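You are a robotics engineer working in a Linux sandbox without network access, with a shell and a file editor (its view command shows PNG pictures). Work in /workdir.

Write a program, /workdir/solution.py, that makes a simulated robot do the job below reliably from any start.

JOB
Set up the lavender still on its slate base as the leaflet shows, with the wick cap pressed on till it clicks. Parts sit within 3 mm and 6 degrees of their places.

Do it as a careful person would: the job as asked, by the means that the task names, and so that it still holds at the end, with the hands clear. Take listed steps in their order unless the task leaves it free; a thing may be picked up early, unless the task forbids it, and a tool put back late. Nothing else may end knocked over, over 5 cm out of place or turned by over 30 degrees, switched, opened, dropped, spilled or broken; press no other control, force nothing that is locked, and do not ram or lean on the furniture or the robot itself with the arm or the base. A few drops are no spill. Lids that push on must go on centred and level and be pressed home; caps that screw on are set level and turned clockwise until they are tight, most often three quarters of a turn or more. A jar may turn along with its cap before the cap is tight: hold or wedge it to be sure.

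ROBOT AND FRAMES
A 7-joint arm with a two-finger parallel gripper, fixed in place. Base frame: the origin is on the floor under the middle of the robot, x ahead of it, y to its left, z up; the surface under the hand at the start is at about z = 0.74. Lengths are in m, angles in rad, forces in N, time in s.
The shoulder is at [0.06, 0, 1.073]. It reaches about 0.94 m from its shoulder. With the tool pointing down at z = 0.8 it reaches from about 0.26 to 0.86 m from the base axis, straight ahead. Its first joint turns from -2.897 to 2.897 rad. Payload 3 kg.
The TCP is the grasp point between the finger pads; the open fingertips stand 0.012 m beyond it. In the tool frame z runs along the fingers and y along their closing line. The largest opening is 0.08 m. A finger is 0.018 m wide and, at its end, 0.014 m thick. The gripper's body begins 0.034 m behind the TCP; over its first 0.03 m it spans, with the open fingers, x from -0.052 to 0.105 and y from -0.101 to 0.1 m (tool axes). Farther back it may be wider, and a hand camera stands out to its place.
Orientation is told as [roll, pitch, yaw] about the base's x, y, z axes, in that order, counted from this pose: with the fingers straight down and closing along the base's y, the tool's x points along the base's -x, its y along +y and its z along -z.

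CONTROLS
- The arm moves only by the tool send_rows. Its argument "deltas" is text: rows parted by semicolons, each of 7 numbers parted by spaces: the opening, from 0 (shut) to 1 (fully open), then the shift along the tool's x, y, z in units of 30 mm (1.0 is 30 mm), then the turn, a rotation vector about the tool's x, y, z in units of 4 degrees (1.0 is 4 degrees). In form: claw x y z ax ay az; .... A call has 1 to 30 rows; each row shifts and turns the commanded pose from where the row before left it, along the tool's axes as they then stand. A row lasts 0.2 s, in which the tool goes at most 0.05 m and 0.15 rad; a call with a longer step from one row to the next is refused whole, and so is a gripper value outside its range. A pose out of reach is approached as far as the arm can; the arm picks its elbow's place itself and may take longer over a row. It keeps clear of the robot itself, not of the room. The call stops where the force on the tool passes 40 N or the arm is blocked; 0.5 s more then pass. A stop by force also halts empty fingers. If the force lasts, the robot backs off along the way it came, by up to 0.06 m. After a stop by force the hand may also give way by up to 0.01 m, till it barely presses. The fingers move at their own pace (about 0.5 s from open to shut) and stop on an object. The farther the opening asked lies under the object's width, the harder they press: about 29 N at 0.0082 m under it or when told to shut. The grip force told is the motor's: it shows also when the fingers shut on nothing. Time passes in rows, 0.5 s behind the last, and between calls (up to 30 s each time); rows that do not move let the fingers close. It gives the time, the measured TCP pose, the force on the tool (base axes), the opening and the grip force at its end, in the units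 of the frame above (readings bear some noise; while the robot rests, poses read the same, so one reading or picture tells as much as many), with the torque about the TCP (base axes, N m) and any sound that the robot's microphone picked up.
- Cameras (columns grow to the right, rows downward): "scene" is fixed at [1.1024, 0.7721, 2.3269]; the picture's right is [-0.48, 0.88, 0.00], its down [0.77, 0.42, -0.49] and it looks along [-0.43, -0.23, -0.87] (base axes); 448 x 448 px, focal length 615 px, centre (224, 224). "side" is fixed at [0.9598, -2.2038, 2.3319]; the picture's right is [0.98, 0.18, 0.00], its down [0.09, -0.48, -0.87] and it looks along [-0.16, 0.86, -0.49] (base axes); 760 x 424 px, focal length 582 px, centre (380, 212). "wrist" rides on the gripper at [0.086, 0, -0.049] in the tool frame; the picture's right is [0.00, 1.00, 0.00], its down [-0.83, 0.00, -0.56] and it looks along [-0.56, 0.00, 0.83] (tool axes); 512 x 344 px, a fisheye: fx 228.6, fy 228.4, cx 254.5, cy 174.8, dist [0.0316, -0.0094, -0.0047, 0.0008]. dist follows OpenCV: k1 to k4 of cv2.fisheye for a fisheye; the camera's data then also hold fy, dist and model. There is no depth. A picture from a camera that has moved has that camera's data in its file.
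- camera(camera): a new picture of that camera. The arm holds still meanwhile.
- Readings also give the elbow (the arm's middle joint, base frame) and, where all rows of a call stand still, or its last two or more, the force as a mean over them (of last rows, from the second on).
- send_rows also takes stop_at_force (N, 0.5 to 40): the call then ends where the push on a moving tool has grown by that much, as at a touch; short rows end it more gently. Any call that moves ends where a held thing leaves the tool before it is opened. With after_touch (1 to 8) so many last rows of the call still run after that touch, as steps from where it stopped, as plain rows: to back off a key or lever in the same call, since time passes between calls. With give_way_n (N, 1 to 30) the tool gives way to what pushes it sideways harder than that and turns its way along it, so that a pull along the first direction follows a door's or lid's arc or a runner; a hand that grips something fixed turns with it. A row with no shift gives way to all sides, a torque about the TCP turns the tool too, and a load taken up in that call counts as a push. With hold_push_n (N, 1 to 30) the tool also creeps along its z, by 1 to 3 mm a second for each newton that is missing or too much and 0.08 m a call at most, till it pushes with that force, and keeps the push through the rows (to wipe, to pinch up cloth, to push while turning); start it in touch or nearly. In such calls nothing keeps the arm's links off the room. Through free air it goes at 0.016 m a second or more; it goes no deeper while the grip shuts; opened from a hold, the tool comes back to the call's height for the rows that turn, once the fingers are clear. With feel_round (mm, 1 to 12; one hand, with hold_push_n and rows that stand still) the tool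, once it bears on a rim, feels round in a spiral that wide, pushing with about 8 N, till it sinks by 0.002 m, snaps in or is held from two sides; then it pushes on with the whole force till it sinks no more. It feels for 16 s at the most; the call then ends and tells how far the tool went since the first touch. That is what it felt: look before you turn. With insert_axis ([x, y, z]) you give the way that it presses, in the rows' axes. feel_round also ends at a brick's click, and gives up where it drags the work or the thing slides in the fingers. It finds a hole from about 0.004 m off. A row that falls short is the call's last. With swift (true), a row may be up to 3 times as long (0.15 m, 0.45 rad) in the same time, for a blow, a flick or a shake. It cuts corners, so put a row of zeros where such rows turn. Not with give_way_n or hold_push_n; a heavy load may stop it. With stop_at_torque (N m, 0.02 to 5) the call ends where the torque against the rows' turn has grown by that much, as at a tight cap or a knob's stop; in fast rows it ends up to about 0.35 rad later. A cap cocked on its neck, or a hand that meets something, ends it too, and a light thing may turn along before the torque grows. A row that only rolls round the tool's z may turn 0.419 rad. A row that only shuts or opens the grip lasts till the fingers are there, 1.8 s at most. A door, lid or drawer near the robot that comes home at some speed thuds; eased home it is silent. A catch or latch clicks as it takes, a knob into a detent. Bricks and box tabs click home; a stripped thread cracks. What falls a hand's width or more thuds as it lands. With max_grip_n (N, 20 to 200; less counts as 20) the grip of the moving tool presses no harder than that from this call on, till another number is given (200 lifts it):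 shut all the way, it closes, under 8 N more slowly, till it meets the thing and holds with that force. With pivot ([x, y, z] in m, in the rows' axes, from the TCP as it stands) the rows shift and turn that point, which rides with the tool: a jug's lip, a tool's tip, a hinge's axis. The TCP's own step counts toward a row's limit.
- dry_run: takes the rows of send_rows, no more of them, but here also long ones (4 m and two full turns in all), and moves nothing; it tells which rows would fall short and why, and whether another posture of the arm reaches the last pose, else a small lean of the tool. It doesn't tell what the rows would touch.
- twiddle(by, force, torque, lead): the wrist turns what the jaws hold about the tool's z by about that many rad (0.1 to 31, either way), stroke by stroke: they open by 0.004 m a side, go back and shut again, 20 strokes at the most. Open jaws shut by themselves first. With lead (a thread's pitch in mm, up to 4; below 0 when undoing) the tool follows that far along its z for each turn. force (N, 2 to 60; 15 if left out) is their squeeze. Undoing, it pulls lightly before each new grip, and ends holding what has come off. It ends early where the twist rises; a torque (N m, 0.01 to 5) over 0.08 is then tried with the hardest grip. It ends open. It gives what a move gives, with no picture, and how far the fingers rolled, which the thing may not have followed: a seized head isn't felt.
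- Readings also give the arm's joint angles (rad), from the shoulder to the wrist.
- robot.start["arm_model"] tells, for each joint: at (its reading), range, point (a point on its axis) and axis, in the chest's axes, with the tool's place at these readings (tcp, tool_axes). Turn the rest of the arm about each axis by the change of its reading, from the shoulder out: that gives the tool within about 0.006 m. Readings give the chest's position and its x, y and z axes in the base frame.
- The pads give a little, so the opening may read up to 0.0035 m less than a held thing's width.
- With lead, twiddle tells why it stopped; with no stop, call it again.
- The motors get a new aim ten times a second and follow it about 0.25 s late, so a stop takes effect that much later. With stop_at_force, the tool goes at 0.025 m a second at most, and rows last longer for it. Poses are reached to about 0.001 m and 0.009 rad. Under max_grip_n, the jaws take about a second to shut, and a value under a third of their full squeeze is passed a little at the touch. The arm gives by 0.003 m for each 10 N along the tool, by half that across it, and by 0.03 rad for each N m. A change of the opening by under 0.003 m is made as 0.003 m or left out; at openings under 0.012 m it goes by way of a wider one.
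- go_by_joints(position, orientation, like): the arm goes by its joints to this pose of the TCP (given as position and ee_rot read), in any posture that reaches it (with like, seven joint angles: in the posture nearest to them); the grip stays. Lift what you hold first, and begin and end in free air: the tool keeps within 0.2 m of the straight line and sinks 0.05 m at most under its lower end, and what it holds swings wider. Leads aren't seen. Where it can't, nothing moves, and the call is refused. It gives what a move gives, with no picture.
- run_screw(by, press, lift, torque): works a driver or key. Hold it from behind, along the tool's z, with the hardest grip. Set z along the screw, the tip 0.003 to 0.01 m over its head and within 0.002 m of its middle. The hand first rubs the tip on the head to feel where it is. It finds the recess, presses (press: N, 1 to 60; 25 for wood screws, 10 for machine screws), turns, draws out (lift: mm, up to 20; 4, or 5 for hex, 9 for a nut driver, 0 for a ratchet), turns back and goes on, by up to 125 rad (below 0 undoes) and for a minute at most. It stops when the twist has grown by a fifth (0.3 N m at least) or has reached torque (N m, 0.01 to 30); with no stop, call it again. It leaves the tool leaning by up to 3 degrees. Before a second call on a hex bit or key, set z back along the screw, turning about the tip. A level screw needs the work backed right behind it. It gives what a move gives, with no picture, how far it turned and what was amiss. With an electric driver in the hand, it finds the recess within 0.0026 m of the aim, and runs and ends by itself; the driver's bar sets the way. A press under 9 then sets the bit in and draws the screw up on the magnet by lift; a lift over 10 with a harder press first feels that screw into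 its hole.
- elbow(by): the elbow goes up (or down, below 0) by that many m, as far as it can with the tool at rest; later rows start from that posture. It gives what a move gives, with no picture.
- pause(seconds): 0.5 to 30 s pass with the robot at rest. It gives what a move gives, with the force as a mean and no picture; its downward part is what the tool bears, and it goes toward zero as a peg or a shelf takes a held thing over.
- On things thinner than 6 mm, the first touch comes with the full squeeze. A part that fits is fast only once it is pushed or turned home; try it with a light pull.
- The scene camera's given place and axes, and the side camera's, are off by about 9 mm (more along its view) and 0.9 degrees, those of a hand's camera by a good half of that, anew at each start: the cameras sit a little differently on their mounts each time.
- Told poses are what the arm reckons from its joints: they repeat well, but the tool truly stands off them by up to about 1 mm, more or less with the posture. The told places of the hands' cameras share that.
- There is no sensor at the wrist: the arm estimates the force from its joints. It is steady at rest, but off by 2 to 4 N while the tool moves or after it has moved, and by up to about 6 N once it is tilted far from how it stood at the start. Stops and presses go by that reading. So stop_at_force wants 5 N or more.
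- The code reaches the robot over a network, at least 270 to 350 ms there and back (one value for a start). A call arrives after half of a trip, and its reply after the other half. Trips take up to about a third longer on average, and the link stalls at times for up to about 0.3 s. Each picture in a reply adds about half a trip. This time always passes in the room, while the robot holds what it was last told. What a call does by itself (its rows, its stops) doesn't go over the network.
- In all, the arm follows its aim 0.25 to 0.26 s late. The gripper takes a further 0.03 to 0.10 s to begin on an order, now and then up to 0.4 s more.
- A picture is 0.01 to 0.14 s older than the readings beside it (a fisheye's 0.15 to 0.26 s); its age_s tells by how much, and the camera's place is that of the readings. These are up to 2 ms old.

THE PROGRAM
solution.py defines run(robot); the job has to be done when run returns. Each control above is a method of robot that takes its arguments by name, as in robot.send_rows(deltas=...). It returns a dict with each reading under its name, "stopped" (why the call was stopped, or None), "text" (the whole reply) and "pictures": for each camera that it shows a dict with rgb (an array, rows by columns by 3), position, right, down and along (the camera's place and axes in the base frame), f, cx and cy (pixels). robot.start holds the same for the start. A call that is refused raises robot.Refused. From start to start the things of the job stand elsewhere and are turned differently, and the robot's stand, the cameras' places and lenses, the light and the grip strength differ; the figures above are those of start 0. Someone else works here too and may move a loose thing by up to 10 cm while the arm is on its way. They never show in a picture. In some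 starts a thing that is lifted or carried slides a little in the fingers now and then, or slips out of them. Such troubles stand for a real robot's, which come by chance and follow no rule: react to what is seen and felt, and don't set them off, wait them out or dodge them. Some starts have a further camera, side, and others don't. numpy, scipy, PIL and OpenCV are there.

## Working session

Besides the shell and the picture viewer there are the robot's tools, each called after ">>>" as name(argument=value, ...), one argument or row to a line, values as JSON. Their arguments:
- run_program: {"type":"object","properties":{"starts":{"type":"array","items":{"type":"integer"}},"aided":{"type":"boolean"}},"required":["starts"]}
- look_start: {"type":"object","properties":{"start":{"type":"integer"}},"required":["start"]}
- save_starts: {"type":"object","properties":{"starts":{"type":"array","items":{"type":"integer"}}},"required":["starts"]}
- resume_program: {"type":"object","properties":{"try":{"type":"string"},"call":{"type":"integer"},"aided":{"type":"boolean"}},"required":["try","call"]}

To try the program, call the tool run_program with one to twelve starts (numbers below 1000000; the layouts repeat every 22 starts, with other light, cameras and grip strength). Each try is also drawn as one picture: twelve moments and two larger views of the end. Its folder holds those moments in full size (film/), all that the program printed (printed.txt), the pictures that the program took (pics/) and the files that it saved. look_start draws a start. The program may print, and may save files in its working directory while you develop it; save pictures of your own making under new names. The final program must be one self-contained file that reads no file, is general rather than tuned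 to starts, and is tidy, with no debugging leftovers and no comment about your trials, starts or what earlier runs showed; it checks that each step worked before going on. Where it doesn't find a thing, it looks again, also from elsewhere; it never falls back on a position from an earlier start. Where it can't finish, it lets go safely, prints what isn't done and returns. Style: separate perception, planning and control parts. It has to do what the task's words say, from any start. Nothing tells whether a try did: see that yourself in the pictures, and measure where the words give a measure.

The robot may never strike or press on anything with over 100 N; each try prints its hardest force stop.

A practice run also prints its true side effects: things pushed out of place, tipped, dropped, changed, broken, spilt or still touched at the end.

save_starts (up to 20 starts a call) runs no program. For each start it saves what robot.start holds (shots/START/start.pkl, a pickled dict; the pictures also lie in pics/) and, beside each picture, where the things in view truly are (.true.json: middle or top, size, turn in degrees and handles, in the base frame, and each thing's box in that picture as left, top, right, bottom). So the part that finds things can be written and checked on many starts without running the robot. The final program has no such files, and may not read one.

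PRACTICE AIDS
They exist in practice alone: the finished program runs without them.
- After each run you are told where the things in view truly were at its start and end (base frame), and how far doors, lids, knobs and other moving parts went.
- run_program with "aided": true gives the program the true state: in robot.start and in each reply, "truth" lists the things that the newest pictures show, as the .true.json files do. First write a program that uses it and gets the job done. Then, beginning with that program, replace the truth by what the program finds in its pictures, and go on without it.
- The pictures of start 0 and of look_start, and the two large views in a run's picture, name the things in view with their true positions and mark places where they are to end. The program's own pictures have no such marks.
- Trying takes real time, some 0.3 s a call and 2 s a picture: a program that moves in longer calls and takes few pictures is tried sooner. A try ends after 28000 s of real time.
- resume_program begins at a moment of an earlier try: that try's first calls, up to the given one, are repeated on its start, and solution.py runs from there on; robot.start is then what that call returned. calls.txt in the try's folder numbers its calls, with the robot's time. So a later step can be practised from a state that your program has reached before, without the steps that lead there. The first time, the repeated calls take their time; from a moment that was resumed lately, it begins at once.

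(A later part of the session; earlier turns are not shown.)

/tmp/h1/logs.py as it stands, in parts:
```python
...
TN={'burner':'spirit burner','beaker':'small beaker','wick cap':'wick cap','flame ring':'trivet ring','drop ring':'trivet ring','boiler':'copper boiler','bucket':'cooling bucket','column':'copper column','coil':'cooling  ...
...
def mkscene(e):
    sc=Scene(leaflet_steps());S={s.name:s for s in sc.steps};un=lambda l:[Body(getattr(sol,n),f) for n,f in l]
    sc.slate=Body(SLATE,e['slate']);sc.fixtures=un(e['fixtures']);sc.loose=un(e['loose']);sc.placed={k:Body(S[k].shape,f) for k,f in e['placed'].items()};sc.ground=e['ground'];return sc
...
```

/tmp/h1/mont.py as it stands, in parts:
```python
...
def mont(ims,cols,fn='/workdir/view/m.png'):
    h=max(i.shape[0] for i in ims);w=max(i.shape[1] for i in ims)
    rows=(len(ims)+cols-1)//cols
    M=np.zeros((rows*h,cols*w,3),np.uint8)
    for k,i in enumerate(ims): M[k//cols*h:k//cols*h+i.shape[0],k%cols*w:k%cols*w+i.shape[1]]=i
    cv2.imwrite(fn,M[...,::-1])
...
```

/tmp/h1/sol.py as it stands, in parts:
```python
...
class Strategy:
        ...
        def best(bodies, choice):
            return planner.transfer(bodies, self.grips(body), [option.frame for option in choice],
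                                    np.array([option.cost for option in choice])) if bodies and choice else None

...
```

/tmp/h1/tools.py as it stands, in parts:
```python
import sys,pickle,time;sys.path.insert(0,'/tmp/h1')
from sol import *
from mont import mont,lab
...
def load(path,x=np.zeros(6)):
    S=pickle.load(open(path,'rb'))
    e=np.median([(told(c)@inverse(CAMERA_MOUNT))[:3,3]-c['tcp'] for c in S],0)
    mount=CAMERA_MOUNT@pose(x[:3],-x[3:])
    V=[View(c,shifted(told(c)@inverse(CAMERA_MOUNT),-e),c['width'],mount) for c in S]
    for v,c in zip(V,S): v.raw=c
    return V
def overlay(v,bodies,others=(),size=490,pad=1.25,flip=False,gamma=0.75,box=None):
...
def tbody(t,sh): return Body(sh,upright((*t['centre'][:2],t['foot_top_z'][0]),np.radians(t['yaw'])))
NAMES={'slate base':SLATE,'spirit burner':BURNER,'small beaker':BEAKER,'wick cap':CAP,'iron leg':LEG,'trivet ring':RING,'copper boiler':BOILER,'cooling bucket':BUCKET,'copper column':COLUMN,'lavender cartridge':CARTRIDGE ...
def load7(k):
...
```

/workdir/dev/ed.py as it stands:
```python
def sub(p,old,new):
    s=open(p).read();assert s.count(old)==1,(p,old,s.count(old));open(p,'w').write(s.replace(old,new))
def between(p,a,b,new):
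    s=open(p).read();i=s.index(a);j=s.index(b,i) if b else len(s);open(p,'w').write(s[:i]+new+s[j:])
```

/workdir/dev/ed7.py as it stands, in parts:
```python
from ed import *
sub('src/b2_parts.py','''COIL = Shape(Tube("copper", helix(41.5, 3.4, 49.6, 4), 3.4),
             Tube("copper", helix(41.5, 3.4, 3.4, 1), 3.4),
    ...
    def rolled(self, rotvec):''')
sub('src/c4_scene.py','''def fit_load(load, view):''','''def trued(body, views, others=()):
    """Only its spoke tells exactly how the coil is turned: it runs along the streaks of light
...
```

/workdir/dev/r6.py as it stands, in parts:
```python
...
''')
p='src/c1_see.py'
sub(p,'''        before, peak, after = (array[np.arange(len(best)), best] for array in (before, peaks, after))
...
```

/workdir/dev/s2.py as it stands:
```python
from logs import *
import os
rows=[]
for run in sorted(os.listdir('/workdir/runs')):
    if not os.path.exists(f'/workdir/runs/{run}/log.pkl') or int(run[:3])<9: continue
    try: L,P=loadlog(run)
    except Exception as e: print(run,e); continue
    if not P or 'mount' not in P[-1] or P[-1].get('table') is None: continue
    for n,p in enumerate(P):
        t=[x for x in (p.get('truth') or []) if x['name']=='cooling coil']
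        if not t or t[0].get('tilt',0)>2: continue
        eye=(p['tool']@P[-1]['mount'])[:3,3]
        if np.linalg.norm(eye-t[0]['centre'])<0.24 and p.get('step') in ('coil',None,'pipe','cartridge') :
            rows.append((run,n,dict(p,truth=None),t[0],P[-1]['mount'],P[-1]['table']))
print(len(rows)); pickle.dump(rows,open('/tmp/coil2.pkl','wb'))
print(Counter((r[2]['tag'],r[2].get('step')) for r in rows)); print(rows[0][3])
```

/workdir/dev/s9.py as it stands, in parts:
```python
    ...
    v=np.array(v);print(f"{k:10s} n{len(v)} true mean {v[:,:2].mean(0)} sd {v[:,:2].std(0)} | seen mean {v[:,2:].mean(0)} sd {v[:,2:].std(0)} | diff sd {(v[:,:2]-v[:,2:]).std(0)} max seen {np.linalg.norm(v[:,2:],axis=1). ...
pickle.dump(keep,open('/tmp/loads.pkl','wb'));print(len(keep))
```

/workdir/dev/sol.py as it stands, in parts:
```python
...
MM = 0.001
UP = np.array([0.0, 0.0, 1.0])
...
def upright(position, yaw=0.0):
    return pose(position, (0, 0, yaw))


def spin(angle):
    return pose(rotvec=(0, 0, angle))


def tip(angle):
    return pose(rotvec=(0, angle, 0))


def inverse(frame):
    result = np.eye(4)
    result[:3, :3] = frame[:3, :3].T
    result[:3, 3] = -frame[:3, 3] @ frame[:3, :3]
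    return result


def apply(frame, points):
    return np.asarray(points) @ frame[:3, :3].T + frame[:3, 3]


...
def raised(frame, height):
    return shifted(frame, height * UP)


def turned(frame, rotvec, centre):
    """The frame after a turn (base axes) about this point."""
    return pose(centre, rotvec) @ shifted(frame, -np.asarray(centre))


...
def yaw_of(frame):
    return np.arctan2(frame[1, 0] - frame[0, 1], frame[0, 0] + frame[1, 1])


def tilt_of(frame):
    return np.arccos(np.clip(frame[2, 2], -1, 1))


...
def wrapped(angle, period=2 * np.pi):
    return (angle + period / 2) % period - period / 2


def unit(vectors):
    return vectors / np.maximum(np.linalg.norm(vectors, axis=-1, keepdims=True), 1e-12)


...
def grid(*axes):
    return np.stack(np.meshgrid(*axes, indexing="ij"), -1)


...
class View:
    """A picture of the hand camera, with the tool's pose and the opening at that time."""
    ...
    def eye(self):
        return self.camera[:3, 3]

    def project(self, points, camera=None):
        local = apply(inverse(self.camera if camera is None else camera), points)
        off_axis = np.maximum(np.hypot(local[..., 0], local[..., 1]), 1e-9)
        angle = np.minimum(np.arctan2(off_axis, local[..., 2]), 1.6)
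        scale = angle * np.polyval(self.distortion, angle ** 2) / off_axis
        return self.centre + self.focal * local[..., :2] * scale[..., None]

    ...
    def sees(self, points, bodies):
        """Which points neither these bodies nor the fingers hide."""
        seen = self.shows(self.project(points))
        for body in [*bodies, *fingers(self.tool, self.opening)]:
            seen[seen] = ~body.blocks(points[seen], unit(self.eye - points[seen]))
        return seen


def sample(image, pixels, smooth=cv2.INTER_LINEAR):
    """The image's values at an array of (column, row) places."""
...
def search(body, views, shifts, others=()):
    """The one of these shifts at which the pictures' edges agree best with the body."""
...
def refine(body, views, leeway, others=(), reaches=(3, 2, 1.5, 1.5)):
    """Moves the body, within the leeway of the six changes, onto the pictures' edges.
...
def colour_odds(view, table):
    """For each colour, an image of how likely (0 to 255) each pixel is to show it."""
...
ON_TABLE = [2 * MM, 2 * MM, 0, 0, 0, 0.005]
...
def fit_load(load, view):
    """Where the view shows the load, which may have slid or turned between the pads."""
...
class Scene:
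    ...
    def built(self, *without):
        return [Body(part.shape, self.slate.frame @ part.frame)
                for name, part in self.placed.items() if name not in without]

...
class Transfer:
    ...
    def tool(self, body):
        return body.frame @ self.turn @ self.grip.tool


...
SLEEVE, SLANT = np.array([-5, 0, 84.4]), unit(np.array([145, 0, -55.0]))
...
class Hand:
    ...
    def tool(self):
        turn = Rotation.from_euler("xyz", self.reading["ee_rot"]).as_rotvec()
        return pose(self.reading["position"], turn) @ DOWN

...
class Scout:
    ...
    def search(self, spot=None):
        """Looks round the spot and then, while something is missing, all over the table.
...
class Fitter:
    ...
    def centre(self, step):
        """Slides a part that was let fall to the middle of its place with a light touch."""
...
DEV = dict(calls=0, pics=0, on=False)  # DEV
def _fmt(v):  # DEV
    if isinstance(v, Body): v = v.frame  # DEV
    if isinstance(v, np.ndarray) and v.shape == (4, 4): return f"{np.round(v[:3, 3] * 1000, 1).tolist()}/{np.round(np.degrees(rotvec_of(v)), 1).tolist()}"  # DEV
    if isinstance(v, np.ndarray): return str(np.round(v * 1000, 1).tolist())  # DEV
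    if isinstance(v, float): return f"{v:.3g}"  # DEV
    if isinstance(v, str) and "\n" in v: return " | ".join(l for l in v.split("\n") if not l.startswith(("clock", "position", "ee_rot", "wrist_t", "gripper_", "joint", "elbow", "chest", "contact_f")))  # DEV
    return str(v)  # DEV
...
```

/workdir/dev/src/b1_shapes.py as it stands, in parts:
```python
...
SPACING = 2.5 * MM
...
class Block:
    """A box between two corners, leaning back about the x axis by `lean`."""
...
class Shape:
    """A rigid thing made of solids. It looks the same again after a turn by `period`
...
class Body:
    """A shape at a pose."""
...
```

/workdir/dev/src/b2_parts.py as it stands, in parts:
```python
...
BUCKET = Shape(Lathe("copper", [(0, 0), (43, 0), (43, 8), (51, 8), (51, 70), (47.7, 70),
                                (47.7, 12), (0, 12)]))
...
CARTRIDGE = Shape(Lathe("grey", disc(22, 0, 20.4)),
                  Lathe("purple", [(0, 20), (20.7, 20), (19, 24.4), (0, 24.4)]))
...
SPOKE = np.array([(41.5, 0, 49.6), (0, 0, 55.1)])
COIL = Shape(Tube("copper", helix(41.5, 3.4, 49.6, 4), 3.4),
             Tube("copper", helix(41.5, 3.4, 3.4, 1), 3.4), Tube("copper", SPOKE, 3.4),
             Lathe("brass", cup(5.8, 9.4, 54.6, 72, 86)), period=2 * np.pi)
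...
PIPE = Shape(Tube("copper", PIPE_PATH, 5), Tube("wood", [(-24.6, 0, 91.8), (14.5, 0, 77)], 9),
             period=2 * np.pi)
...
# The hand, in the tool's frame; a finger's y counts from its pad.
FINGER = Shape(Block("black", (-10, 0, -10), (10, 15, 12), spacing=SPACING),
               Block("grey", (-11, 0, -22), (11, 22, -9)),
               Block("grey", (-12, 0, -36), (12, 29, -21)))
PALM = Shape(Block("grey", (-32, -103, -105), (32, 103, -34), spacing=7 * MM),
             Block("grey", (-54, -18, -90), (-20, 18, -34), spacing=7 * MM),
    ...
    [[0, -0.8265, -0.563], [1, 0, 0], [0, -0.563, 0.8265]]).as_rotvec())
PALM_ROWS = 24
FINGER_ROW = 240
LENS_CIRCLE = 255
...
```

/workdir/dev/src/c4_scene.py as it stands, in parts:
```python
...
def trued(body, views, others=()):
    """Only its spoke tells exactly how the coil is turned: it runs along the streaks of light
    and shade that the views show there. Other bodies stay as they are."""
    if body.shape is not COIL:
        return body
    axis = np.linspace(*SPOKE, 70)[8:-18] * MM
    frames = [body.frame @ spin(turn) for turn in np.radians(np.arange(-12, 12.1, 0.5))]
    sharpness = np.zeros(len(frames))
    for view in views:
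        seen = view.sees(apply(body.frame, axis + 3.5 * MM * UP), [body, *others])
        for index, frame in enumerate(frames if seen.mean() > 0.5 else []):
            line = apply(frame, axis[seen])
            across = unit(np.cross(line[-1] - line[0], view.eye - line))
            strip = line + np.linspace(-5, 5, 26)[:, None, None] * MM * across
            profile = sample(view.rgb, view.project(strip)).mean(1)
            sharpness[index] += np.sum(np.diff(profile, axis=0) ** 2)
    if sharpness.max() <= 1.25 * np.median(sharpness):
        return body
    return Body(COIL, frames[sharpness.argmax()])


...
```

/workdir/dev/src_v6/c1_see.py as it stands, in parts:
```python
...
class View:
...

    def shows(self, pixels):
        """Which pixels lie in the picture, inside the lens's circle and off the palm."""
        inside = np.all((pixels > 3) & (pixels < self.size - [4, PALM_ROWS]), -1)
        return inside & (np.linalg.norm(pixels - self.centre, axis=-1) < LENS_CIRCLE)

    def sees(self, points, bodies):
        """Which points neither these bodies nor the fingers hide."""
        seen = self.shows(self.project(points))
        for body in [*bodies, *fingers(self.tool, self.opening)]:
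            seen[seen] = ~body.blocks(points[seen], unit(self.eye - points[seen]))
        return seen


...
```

```bash
cd /workdir/dev; python s2.py | head -2; cat > s10.py <<'EOF'
from logs import *
rows=pickle.load(open('/tmp/coil2.pkl','rb'))
turns=np.arange(-17,17.1,0.5)
def strips(body,view,others):
    axis=np.linspace(*SPOKE,70)[8:-18]*MM
    seen=view.sees(apply(body.frame,axis+3.5*MM*UP),[body,*others])
    if seen.mean()<=0.5: return None
    out=[]
    for t in np.radians(turns):
        line=apply(body.frame@spin(t),axis[seen]);across=unit(np.cross(line[-1]-line[0],view.eye-line))
        out.append(sample(view.rgb,view.project(line+np.linspace(-5,5,26)[:,None,None]*MM*across)))
    return np.array(out)
D=[]
for run,n,p,t,mount,table in rows:
    v=View(p['picture'],p['tool'],p['opening'],mount)
    b=Body(COIL,upright((*t['centre'][:2],t['foot_top_z'][0]),np.radians(t['yaw'])))
    oth=[Body(BUCKET,raised(b.frame,-12*MM))] if abs(t['foot_top_z'][0]-0.826)<0.004 else []
    f,_=refine(b,[v],[2*MM,2*MM,0.3*MM,0,0,0],oth)
    if p.get('step')!='coil' and p['tag']!='views_from': continue
    S=strips(f,v,oth)
    if S is not None: D.append((run,n,p['tag']+':'+str(p.get('step')),S,v.grain))
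pickle.dump(D,open('/tmp/strips.pkl','wb'))
EOF
python s10.py; cat > s11.py <<'EOF'
import pickle,numpy as np,collections
D=pickle.load(open('/tmp/strips.pkl','rb'));turns=np.arange(-17,17.1,0.5)
def plain(S,g): return (np.diff(S.mean(2),axis=1)**2).sum((1,2))
def soft(c):
    def f(S,g):
        G=np.diff(S,axis=1);G=G/np.sqrt((G**2).sum(-1,keepdims=True)+c*c);return (G.mean(2)**2).sum((1,2))
    return f
def coh(S,g):
    G=np.diff(S,axis=1);return (G.mean(2)**2).sum((1,2))/(G**2).mean(2).sum((1,2))
for name,f in (('plain',plain),('soft2',soft(2)),('soft4',soft(4)),('soft8',soft(8)),('soft16',soft(16)),('coh',coh)):
    E=collections.defaultdict(list)
    for run,n,tag,S,g in D:
        s=f(S,g);E[tag].append((turns[s.argmax()],s.max()/np.median(s)))
    print(name)
    for k,v in E.items():
        v=np.array(v);ok=np.abs(v[:,0])<=2.5;print(f"   {k:22s} n{len(v)} sd {v[ok,0].std():.2f} ratio>={np.percentile(v[ok,1],5):.2f} bad",[(a,round(b,2)) for a,b in v[~ok].tolist()])
EOF
python s11.py
```

```text
177
Counter({('views_from', 'pipe'): 49, ('line_up', 'coil'): 27, ('take', 'coil'): 15, ('measure', 'coil'): 15, ('check_load', 'coil'): 11, ('measure', 'cartridge'): 8, ('check_load', 'pipe'): 8, ('check_load', 'cartridge'): 6, ('measure', 'pipe'): 6, ('take', 'cartridge'): 5, ('carry', 'coil'): 4, ('line_up', 'cartridge'): 4, ('views_from', 'coil'): 4, ('line_up', 'pipe'): 3, ('carry', 'pipe'): 3, ('insert', 'pipe'): 3, ('carry', 'cartridge'): 2, ('views_from', None): 2, ('take', 'pipe'): 2})
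plain
   line_up:coil           n27 sd 0.56 ratio>=2.56 bad []
   take:coil              n15 sd 0.49 ratio>=2.11 bad [(-12.0, 2.37)]
   carry:coil             n4 sd 0.54 ratio>=2.46 bad []
   measure:coil           n15 sd 0.56 ratio>=2.89 bad []
   views_from:pipe        n29 sd 0.66 ratio>=2.24 bad [(-4.5, 1.39)]
   check_load:coil        n11 sd 0.71 ratio>=2.60 bad [(-14.5, 1.69), (17.0, 3.85)]
   views_from:coil        n3 sd 0.41 ratio>=2.60 bad []
soft2
   line_up:coil           n27 sd 0.59 ratio>=1.74 bad []
   take:coil              n15 sd 0.46 ratio>=1.71 bad []
   carry:coil             n4 sd 0.00 ratio>=1.87 bad []
   measure:coil           n15 sd 0.73 ratio>=1.99 bad []
   views_from:pipe        n29 sd 0.81 ratio>=1.70 bad [(-3.5, 1.73), (3.5, 2.05)]
   check_load:coil        n11 sd 0.58 ratio>=2.03 bad []
   views_from:coil        n3 sd 0.71 ratio>=1.30 bad []
soft4
   line_up:coil           n27 sd 0.59 ratio>=1.98 bad []
   take:coil              n15 sd 0.46 ratio>=1.78 bad []
   carry:coil             n4 sd 0.00 ratio>=1.89 bad []
   measure:coil           n15 sd 0.73 ratio>=2.26 bad []
   views_from:pipe        n29 sd 0.78 ratio>=1.91 bad [(-3.5, 1.77), (3.5, 2.13)]
   check_load:coil        n11 sd 0.68 ratio>=2.02 bad []
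   views_from:coil        n3 sd 0.00 ratio>=1.36 bad []
soft8
   line_up:coil           n27 sd 0.50 ratio>=2.12 bad []
   take:coil              n15 sd 0.51 ratio>=1.85 bad []
   carry:coil             n4 sd 0.00 ratio>=1.92 bad []
   measure:coil           n15 sd 0.70 ratio>=2.39 bad []
   views_from:pipe        n29 sd 0.79 ratio>=2.06 bad [(-4.5, 1.77)]
   check_load:coil        n11 sd 0.57 ratio>=2.00 bad []
   views_from:coil        n3 sd 0.00 ratio>=1.54 bad []
soft16
   line_up:coil           n27 sd 0.54 ratio>=2.28 bad []
   take:coil              n15 sd 0.43 ratio>=1.93 bad []
   carry:coil             n4 sd 0.00 ratio>=1.95 bad []
   measure:coil           n15 sd 0.60 ratio>=2.50 bad []
   views_from:pipe        n29 sd 0.71 ratio>=2.16 bad [(-4.5, 1.74)]
   check_load:coil        n11 sd 0.57 ratio>=2.02 bad []
   views_from:coil        n3 sd 0.24 ratio>=1.88 bad []
coh
   line_up:coil           n27 sd 0.66 ratio>=1.74 bad []
   take:coil              n15 sd 0.52 ratio>=1.94 bad []
   carry:coil             n4 sd 0.22 ratio>=2.34 bad []
   measure:coil           n15 sd 0.50 ratio>=2.02 bad []
   views_from:pipe        n29 sd 0.54 ratio>=1.44 bad [(-3.0, 1.32)]
   check_load:coil        n11 sd 0.40 ratio>=1.97 bad [(-3.5, 2.04)]
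   views_from:coil        n3 sd 0.24 ratio>=1.86 bad []
```

```bash
cd /workdir/dev; cat > s12.py <<'EOF'
from logs import *
rows=pickle.load(open('/tmp/loads.pkl','rb'));which=sys.argv[1];shape={'pipe':PIPE,'cartridge':CARTRIDGE,'coil':COIL}[which]
for r in rows:
    e=r['note']
    if e['step']!=which: continue
    p=r['pic'];v=View(p['picture'],p['tool'],p['opening'],r['mount']);v.odds=colour_odds(v,r['table'])
    t=[x for x in r['truth'] or [] if x['name']==TN[which]];sl=[x for x in r['truth'] or [] if x['name']=='slate base']
    load=Body(shape,e['held']);DEV['print']=False
    got=[];sol.dev_note=lambda kind,**k: got.append(k)
    fit_load(load,v);k=got[-1];fit=Body(shape,k['slid']@load.frame)
    s=f"{r['run'][1:].replace('_start',':'):6s} {r['n']:3d} lean{np.degrees(np.arccos(-v.tool[2,2])):3.0f} roll{np.degrees(np.arcsin(v.tool[2,1])):4.0f} kept{k['kept']:.2f} m{k['merit']:.2f} most{k['most']:4.1f} {sol._fmt(k['slid']):38s}"
    if t and sl:
        sc=mkscene(r['scene']);slate,_=refine(sc.slate,[v],ON_TABLE,[Body(shape,v.tool@fit.frame),*sc.built()])
        for b in (load,fit):
            F=v.tool@b.frame;c=apply(F,(shape.low+shape.high)/2)-slate.frame[:3,3]-(np.array(t[0]['centre'])-[*sl[0]['centre'][:2],0.74])
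            s+=f" | d{np.round(c*1000,1)} y{np.degrees(wrapped(yaw_of(F)-np.radians(t[0]['yaw']))) if shape.period else 0:.1f} t{np.degrees(tilt_of(F)):.1f}"
        s+=f" true t{t[0]['tilt']}"
    print(s)
EOF
sed -i 's/^from sol import \*/import sol\nfrom sol import */' tools.py; python s12.py pipe
```

```text
12:0    88 lean 22 roll -15 kept0.67 m0.67 most 0.6 [0.3, -0.2, -0.5]/[0.2, -0.0, 0.2]    
12:10  121 lean 23 roll -23 kept0.79 m0.79 most 1.0 [0.0, 0.7, -0.3]/[0.4, 0.2, 0.3]      
12:3    92 lean  8 roll  -8 kept0.48 m0.56 most 6.1 [6.0, -0.1, 2.5]/[0.0, -0.1, -0.2]    
12:3    93 lean  8 roll  -8 kept0.46 m0.54 most 6.0 [5.7, -0.1, 2.3]/[0.0, 0.2, -0.1]     
12:3    94 lean  7 roll  -7 kept0.48 m0.55 most 6.0 [5.9, -0.0, 2.0]/[-0.0, -0.2, -0.2]   
12:3    95 lean  8 roll  -8 kept0.44 m0.48 most10.2 [8.5, 0.1, 0.1]/[0.1, -3.6, -0.5]     
12:3    96 lean  8 roll  -8 kept0.39 m0.52 most14.5 [8.3, -0.1, 0.4]/[-0.3, 4.5, -0.0]    
12:3    97 lean  7 roll  -7 kept0.49 m0.56 most 8.2 [7.6, -0.1, 1.6]/[-0.2, 0.5, -0.0]    Traceback (most recent call last):
  File "/workdir/dev/s12.py", line 13, in <module>
    sc=mkscene(r['scene']);slate,_=refine(sc.slate,[v],ON_TABLE,[Body(shape,v.tool@fit.frame),*sc.built()])
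  File "/workdir/dev/logs.py", line 23, in mkscene
    sc.slate=Body(SLATE,e['slate']);sc.fixtures=un(e['fixtures']);sc.loose=un(e['loose']);sc.placed={k:Body(S[k].shape,f) for k,f in e['placed'].items()};sc.ground=e['ground'];return sc
                        ~^^^^^^^^^
TypeError: 'NoneType' object is not subscriptable
```

```bash
cd /workdir/dev; python - <<'EOF'
from ed import *
sub('s12.py',"    if e['step']!=which: continue","    if e['step']!=which or r['scene'] is None: continue")
EOF
echo OLD; python s12.py pipe | cut -c1-175; cat > ed8.py <<'EOF'
from ed import *
between('src/b2_parts.py','FINGER = Shape(','PALM = Shape(','''FINGER = Shape(Block("black", (-10, 0, -7), (10, 15, 12), spacing=SPACING),
               Block("grey", (-11, 9, -13), (11, 22, -6)),
               Block("grey", (-11, 14, -21), (11, 24, -12)),
               Block("grey", (-12, 17, -36), (12, 29, -19)))
''')
sub('src/b2_parts.py','PALM_ROWS = 24\n','')
between('src/c1_see.py','    def shows(self','    def sees(','''    def shows(self, pixels):
        """Which pixels lie in the picture, inside the lens's circle and off the palm, which
        curves into the lower corners."""
        inside = np.all((pixels > 3) & (pixels < self.size - 4), -1)
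        inside &= pixels[..., 1] < self.size[1] - 5 - (pixels[..., 0] - self.centre[0]) ** 2 / 750
        return inside & (np.linalg.norm(pixels - self.centre, axis=-1) < LENS_CIRCLE)

''')
sub('src/c4_scene.py','''            profile = sample(view.rgb, view.project(strip)).mean(1)
            sharpness[index] += np.sum(np.diff(profile, axis=0) ** 2)
    if sharpness.max() <= 1.25 * np.median(sharpness):''','''            slopes = np.diff(sample(view.rgb, view.project(strip)), axis=0)
            slopes /= np.hypot(np.linalg.norm(slopes, axis=2, keepdims=True), 12)
            sharpness[index] += np.sum(slopes.mean(1) ** 2)
    if sharpness.max() <= 1.3 * np.median(sharpness):''')
EOF
python ed8.py; sh build.sh; echo NEW;  python s12.py pipe | cut -c1-175
```

```text
OLD
14:13  146 lean  1 roll   0 kept0.68 m0.68 most 0.5 [0.1, 0.1, -0.2]/[-0.0, 0.2, -0.2]    
14:6   112 lean 40 roll -23 kept0.73 m0.73 most 1.0 [-0.4, -0.2, -0.6]/[0.2, 0.3, -0.4]    | d[-0.4 -1.  -1.8] y0.2 t0.3 | d[-0.3 -1.1 -1.3] y0.3 t0.8 true t1
14:6   113 lean 40 roll -22 kept0.55 m0.55 most 0.7 [0.2, -0.2, 0.3]/[-0.1, -0.3, -0.2]    | d[ 2.  -0.2 -4.4] y-2.3 t0.3 | d[ 2.1 -0.  -4.6] y-2.0 t0.5 true t5
14:8   124 lean 11 roll   7 kept0.54 m0.68 most 3.9 [3.9, 0.5, 2.3]/[0.4, -0.0, -0.1]     
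14:9   110 lean 40 roll -30 kept0.77 m0.77 most 1.0 [0.1, 0.3, -0.6]/[0.3, -0.3, -0.2]    
16:15  121 lean  0 roll  -0 kept0.63 m0.63 most 2.1 [1.3, 0.3, 0.1]/[0.2, 0.6, 0.1]       
16:6   106 lean 39 roll -22 kept0.56 m0.56 most 1.2 [1.1, -0.4, -0.4]/[-0.5, 0.2, 0.4]     | d[-1.4 -0.3  0.7] y0.9 t0.3 | d[-0.5 -1.1  0.5] y0.8 t0.7 true t4
17:8   107 lean 11 roll   8 kept0.71 m0.71 most 0.6 [0.2, 0.1, -0.4]/[-0.2, 0.1, -0.2]    
17:9   120 lean 39 roll -30 kept0.78 m0.78 most 0.8 [-0.3, 0.4, -0.6]/[0.3, -0.1, -0.1]   
19:22  157 lean 22 roll -15 kept0.46 m0.46 most 0.9 [0.5, 0.4, -0.2]/[0.2, -0.1, 0.3]     
19:23   87 lean 32 roll   0 kept0.78 m0.78 most 0.5 [0.4, -0.1, -0.4]/[0.0, 0.1, 0.1]     
19:24  104 lean  8 roll  -8 kept0.73 m0.73 most 0.7 [0.6, 0.2, 0.2]/[0.5, 0.1, 0.1]        | d[ 0.9 -2.2 -0.8] y-0.2 t0.1 | d[ 0.5 -1.8 -1.1] y-0.3 t0.6 true t1
19:25   94 lean  8 roll  -8 kept0.64 m0.64 most 0.7 [0.4, 0.4, -0.6]/[0.4, 0.0, 0.2]       | d[-1.2 -0.3 -0.9] y0.3 t0.3 | d[-1.2 -0.8 -0.4] y0.0 t0.6 true t2
19:26   88 lean 39 roll -29 kept0.75 m0.75 most 0.9 [-0.0, -0.4, -0.4]/[-0.0, -0.4, 0.1]  
19:27   96 lean 33 roll -22 kept0.67 m0.68 most 1.7 [1.0, -0.3, -0.9]/[0.1, 0.7, -0.2]    
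19:28   95 lean 40 roll -22 kept0.83 m0.83 most 1.5 [-0.1, -0.6, -0.6]/[-0.7, 0.4, 0.5]   
19:29   88 lean  0 roll  -0 kept0.74 m0.74 most 1.0 [0.3, 0.4, 0.2]/[0.3, 0.5, 0.1]       
20:31   99 lean 39 roll -30 kept0.58 m0.62 most 3.8 [-1.0, -0.1, 3.0]/[0.0, -0.4, 0.6]    
20:32   96 lean 22 roll -22 kept0.76 m0.76 most 0.9 [-0.1, -0.3, -0.1]/[-0.3, 0.5, 0.0]   
20:33   94 lean 46 roll  37 kept0.72 m0.72 most 1.2 [0.4, 0.4, -0.7]/[0.1, 0.4, 0.1]       | d[-0.6  1.8 -0.1] y-0.9 t0.1 | d[-0.8  1.4  0.7] y-0.7 t0.3 true t2
20:33   95 lean 46 roll  37 kept0.72 m0.72 most 0.9 [0.1, 0.3, 0.5]/[0.1, -0.4, -0.4]      | d[-2.5  1.6 -1.4] y0.2 t0.2 | d[-2.7  2.1 -1.4] y0.2 t0.7 true t4
20:33   96 lean 46 roll  37 kept0.60 m0.64 most10.1 [0.9, 0.3, -1.5]/[0.2, -4.4, -0.4]     | d[-3.2  2.1 -2.2] y0.9 t0.3 | d[-1.   1.5 -0.2] y-1.3 t4.1 true t6
20:33   97 lean 48 roll  37 kept0.73 m0.73 most 0.5 [-0.3, 0.0, 0.5]/[0.0, 0.0, 0.0]       | d[-2.8  1.2  0.4] y0.0 t0.5 | d[-2.9  1.5  0. ] y0.0 t0.5 true t5
20:34   97 lean 11 roll  -8 kept0.69 m0.69 most 0.5 [-0.5, -0.0, -0.3]/[0.1, -0.0, 0.1]   
20:35   95 lean  0 roll   0 kept0.72 m0.72 most 1.0 [0.6, -0.2, -0.4]/[-0.3, 0.2, -0.3]    | d[-1.   0.3 -0.4] y-0.0 t0.1 | d[-0.5 -0.2  0.1] y0.3 t0.5 true t0
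20:36   88 lean 17 roll -15 kept0.70 m0.70 most 0.6 [0.1, -0.3, -0.5]/[-0.3, -0.1, 0.3]    | d[-0.5  0.2 -0.7] y-0.4 t0.2 | d[-0.5  0.  -0.2] y-0.6 t0.1 true t0
20:37   94 lean  0 roll  -0 kept0.70 m0.72 most 1.0 [-0.7, 0.5, 0.7]/[0.2, 0.2, -0.3]      | d[ 1.5  1.2 -0.6] y-0.7 t0.2 | d[ 1.4  2.  -1.3] y-0.4 t0.3 true t1
NEW
14:13  146 lean  1 roll   0 kept0.68 m0.68 most 1.4 [-0.4, 0.2, 0.4]/[-0.1, 0.8, -0.4]    
14:6   112 lean 40 roll -23 kept0.73 m0.73 most 1.2 [-0.1, -0.3, -0.8]/[0.2, -0.2, -0.2]   | d[-0.4 -1.  -1.8] y0.2 t0.3 | d[-0.2 -1.3 -0.9] y0.4 t0.6 true t1
14:6   113 lean 40 roll -22 kept0.52 m0.52 most 0.6 [0.2, -0.2, 0.4]/[-0.1, -0.2, -0.2]    | d[ 2.  -0.2 -4.4] y-2.3 t0.3 | d[ 2.2 -0.  -4.7] y-2.0 t0.4 true t5
14:8   124 lean 11 roll   7 kept0.55 m0.70 most 4.3 [4.2, 0.5, 1.9]/[0.5, -0.4, -0.1]     
14:9   110 lean 40 roll -30 kept0.77 m0.77 most 1.2 [0.2, 0.3, -0.6]/[0.3, -0.5, -0.1]    
16:15  121 lean  0 roll  -0 kept0.59 m0.59 most 2.1 [1.4, 0.3, 0.0]/[0.3, 0.5, 0.1]       
16:6   106 lean 39 roll -22 kept0.53 m0.53 most 1.3 [1.1, -0.3, -0.1]/[-0.6, 0.2, 0.4]     | d[-1.4 -0.3  0.7] y0.9 t0.3 | d[-0.6 -1.   0.3] y0.9 t0.7 true t4
17:8   107 lean 11 roll   8 kept0.73 m0.73 most 0.8 [0.2, 0.2, -0.5]/[-0.3, 0.2, -0.3]    
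17:9   120 lean 39 roll -30 kept0.76 m0.76 most 0.9 [-0.3, 0.4, -0.7]/[0.3, -0.2, -0.0]   
19:22  157 lean 22 roll -15 kept0.46 m0.56 most 1.4 [-1.1, 0.5, 0.9]/[0.3, -0.1, 0.4]     
19:23   87 lean 32 roll   0 kept0.78 m0.78 most 0.3 [0.0, 0.0, -0.1]/[0.0, -0.1, -0.0]    
19:24  104 lean  8 roll  -8 kept0.72 m0.72 most 0.8 [0.5, 0.1, -0.3]/[0.5, 0.2, 0.2]       | d[ 0.9 -2.2 -0.8] y-0.2 t0.1 | d[ 0.5 -1.8 -0.7] y-0.4 t0.6 true t1
19:25   94 lean  8 roll  -8 kept0.65 m0.65 most 0.6 [0.3, 0.4, -0.5]/[0.4, 0.0, 0.3]       | d[-1.2 -0.3 -0.9] y0.3 t0.3 | d[-1.2 -0.7 -0.4] y-0.1 t0.6 true t2
19:26   88 lean 39 roll -29 kept0.73 m0.73 most 0.8 [-0.0, -0.3, -0.3]/[-0.1, -0.4, 0.1]  
19:27   96 lean 33 roll -22 kept0.73 m0.73 most 0.9 [0.4, -0.3, -0.9]/[0.1, -0.0, -0.2]   
19:28   95 lean 40 roll -22 kept0.73 m0.73 most 1.2 [-0.7, -0.3, -0.9]/[-0.5, -0.1, -0.1] 
19:29   88 lean  0 roll  -0 kept0.74 m0.74 most 1.0 [0.7, 0.4, -0.5]/[0.3, 0.1, 0.1]      
20:31   99 lean 39 roll -30 kept0.59 m0.60 most 3.6 [-1.0, -0.1, 2.8]/[0.0, -0.4, 0.6]    
20:32   96 lean 22 roll -22 kept0.77 m0.77 most 0.7 [0.1, -0.2, -0.3]/[-0.3, 0.2, -0.1]   
20:33   94 lean 46 roll  37 kept0.66 m0.67 most 2.0 [0.6, 0.2, -1.4]/[0.3, -0.3, 0.3]      | d[-0.6  1.8 -0.1] y-0.9 t0.1 | d[-0.2  0.8  1.2] y-1.2 t0.3 true t2
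20:33   95 lean 46 roll  37 kept0.68 m0.68 most 1.6 [0.3, 0.4, 0.2]/[0.2, -0.9, -0.5]      | d[-2.5  1.6 -1.4] y0.2 t0.2 | d[-2.4  2.  -1.1] y0.1 t1.2 true t4
20:33   96 lean 46 roll  37 kept0.55 m0.57 most 3.3 [-0.4, 0.2, 2.0]/[0.1, -1.0, -0.2]     | d[-3.2  2.1 -2.2] y0.9 t0.3 | d[-3.6  3.3 -3.5] y0.5 t1.2 true t6
20:33   97 lean 48 roll  37 kept0.68 m0.68 most 0.3 [-0.3, -0.0, 0.3]/[0.0, -0.0, 0.1]     | d[-2.8  1.1  0.4] y0.0 t0.5 | d[-2.8  1.3  0.1] y-0.0 t0.6 true t5
20:34   97 lean 11 roll  -8 kept0.72 m0.72 most 0.6 [-0.6, -0.1, -0.5]/[0.1, 0.1, 0.2]    
20:35   95 lean  0 roll   0 kept0.69 m0.69 most 0.9 [0.7, -0.3, -0.3]/[-0.3, 0.1, -0.1]    | d[-1.   0.3 -0.4] y-0.0 t0.1 | d[-0.3 -0.1 -0. ] y0.1 t0.4 true t0
20:36   88 lean 17 roll -15 kept0.65 m0.65 most 0.6 [0.2, -0.2, -0.5]/[-0.3, -0.1, 0.2]    | d[-0.5  0.2 -0.7] y-0.4 t0.2 | d[-0.5  0.  -0.2] y-0.6 t0.2 true t0
20:37   94 lean  0 roll  -0 kept0.74 m0.74 most 0.7 [0.3, 0.4, -0.2]/[0.3, -0.2, -0.1]     | d[ 1.5  1.2 -0.6] y-0.7 t0.2 | d[ 1.1  1.2 -0.4] y-0.6 t0.2 true t1
```

```bash
cd /workdir/dev; cat > s13.py <<'EOF'
from logs import *
rows=pickle.load(open('/tmp/loads.pkl','rb'))
want=[tuple(a.split(':')) for a in sys.argv[1:]];ims=[]
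for r in rows:
    e=r['note']
    if e['step']!='pipe' or (r['run'][1:3],r['run'].split('start')[1],str(r['n'])) not in want: continue
    p=r['pic'];v=View(p['picture'],np.eye(4),p['opening'],r['mount'])
    load=Body(PIPE,e['held']);axis=load.frame[:3,:3]@SLANT;at=apply(load.frame,SLEEVE*MM)
    t=[x for x in r['truth'] if x['name']==TN['pipe']][0]
    sh=grid(np.arange(-4,4.1,0.7),[0],np.arange(-4,4.1,0.7)).reshape(-1,3)*MM
    print(r['run'],r['n'],'true tilt',t['tilt'],'yaw',t['yaw'],'rows roll -6..6, cols pitch -6..6');best=(0,)
    for roll in range(-6,7,2):
        line=[]
        for pitch in range(-6,7,2):
            b=Body(PIPE,tip(np.radians(pitch))@turned(load.frame,np.radians(roll)*axis,at))
            b,_=search(b,[v],sh);b,shown=refine(b,[v],[2*MM,0.5*MM,2*MM,0.005,0.005,0.005],reaches=(3,3,2,2,1.5,1.5))
            m=0.6*shown+0.4*search(b,[v],np.zeros((1,3)))[1];line.append(m);best=max(best,(m,roll,pitch,b),key=lambda a:a[0])
        print('  ',np.round(np.array(line)*100).astype(int))
    F=p['tool']@best[3].frame;print('  best',best[:3],'tilt %.1f yaw %.1f'%(np.degrees(tilt_of(F)),np.degrees(yaw_of(F))),sol._fmt(best[3].frame@inverse(load.frame)))
    ims.append(lab(overlay(v,[best[3]],size=520,box=(262,215,135)),f"{r['run']} {r['n']}"))
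mont(ims,3)
EOF
python s13.py 20:33:94 20:33:95 20:33:96 16:6:106 14:6:113 20:36:88
```

```text
014_start6 113 true tilt 5 yaw -46.0 rows roll -6..6, cols pitch -6..6
   [49 47 43 35 33 34 20]
   [52 47 48 40 41 40 30]
   [52 53 53 45 41 40 35]
   [56 55 58 48 38 35 31]
   [46 51 53 44 46 40 33]
   [51 47 51 47 45 35 39]
   [54 49 53 49 48 41 38]
  best (np.float64(0.5836131009711603), 0, -2) tilt 2.1 yaw -47.5 [-0.1, -0.2, -0.2]/[-0.0, -2.0, -0.0]
016_start6 106 true tilt 4 yaw -49.0 rows roll -6..6, cols pitch -6..6
   [31 28 31 34 33 29 26]
   [33 33 37 34 38 29 28]
   [37 43 48 46 48 41 39]
   [35 41 45 50 54 53 47]
   [33 37 38 35 38 43 36]
   [29 31 30 31 32 31 29]
   [28 32 33 31 31 32 29]
  best (np.float64(0.5364386856257386), 0, 2) tilt 2.2 yaw -48.8 [0.4, -0.1, 0.8]/[-0.0, 2.0, 0.0]
020_start33 94 true tilt 2 yaw 30.0 rows roll -6..6, cols pitch -6..6
   [48 55 60 66 56 48 52]
   [43 52 59 76 58 49 52]
   [46 57 63 79 60 54 55]
   [43 51 63 69 61 60 53]
   [40 50 58 67 65 62 53]
   [46 55 57 64 63 64 53]
   [43 49 51 62 62 60 59]
  best (np.float64(0.7940189044036899), -2, 0) tilt 1.8 yaw 29.7 [0.6, 0.3, -0.9]/[2.0, 0.0, 0.3]
020_start33 95 true tilt 4 yaw 29.0 rows roll -6..6, cols pitch -6..6
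   [64 65 64 53 54 51 45]
   [60 63 65 56 58 51 45]
   [58 67 61 55 59 49 51]
   [56 66 63 62 62 48 47]
   [63 61 65 60 62 54 49]
   [58 55 58 56 61 57 52]
   [54 56 52 56 56 58 54]
  best (np.float64(0.6685713335549484), -2, -4) tilt 4.2 yaw 27.5 [0.4, 0.1, -0.8]/[2.0, -3.9, 0.0]
020_start33 96 true tilt 6 yaw 28.0 rows roll -6..6, cols pitch -6..6
   [68 67 53 54 50 47 40]
   [76 68 59 55 47 46 41]
   [74 60 52 53 49 46 47]
   [66 62 56 53 48 47 46]
   [55 58 58 54 52 48 46]
   [57 56 55 55 51 51 47]
   [50 56 53 51 53 53 49]
  best (np.float64(0.7553267140507609), -4, -6) tilt 7.0 yaw 26.8 [0.6, 0.2, -0.6]/[4.0, -5.9, 0.2]
020_start36 88 true tilt 0 yaw -48.0 rows roll -6..6, cols pitch -6..6
   [49 45 53 57 60 52 51]
   [46 52 55 56 57 51 48]
   [52 54 56 57 62 49 42]
   [54 55 57 66 60 47 43]
   [54 57 63 61 53 48 43]
   [59 60 61 61 53 47 44]
   [57 58 59 56 52 51 44]
  best (np.float64(0.6606158276098452), 0, 0) tilt 0.2 yaw -48.5 [-0.0, -0.1, -0.1]/[-0.0, 0.0, 0.1]
```

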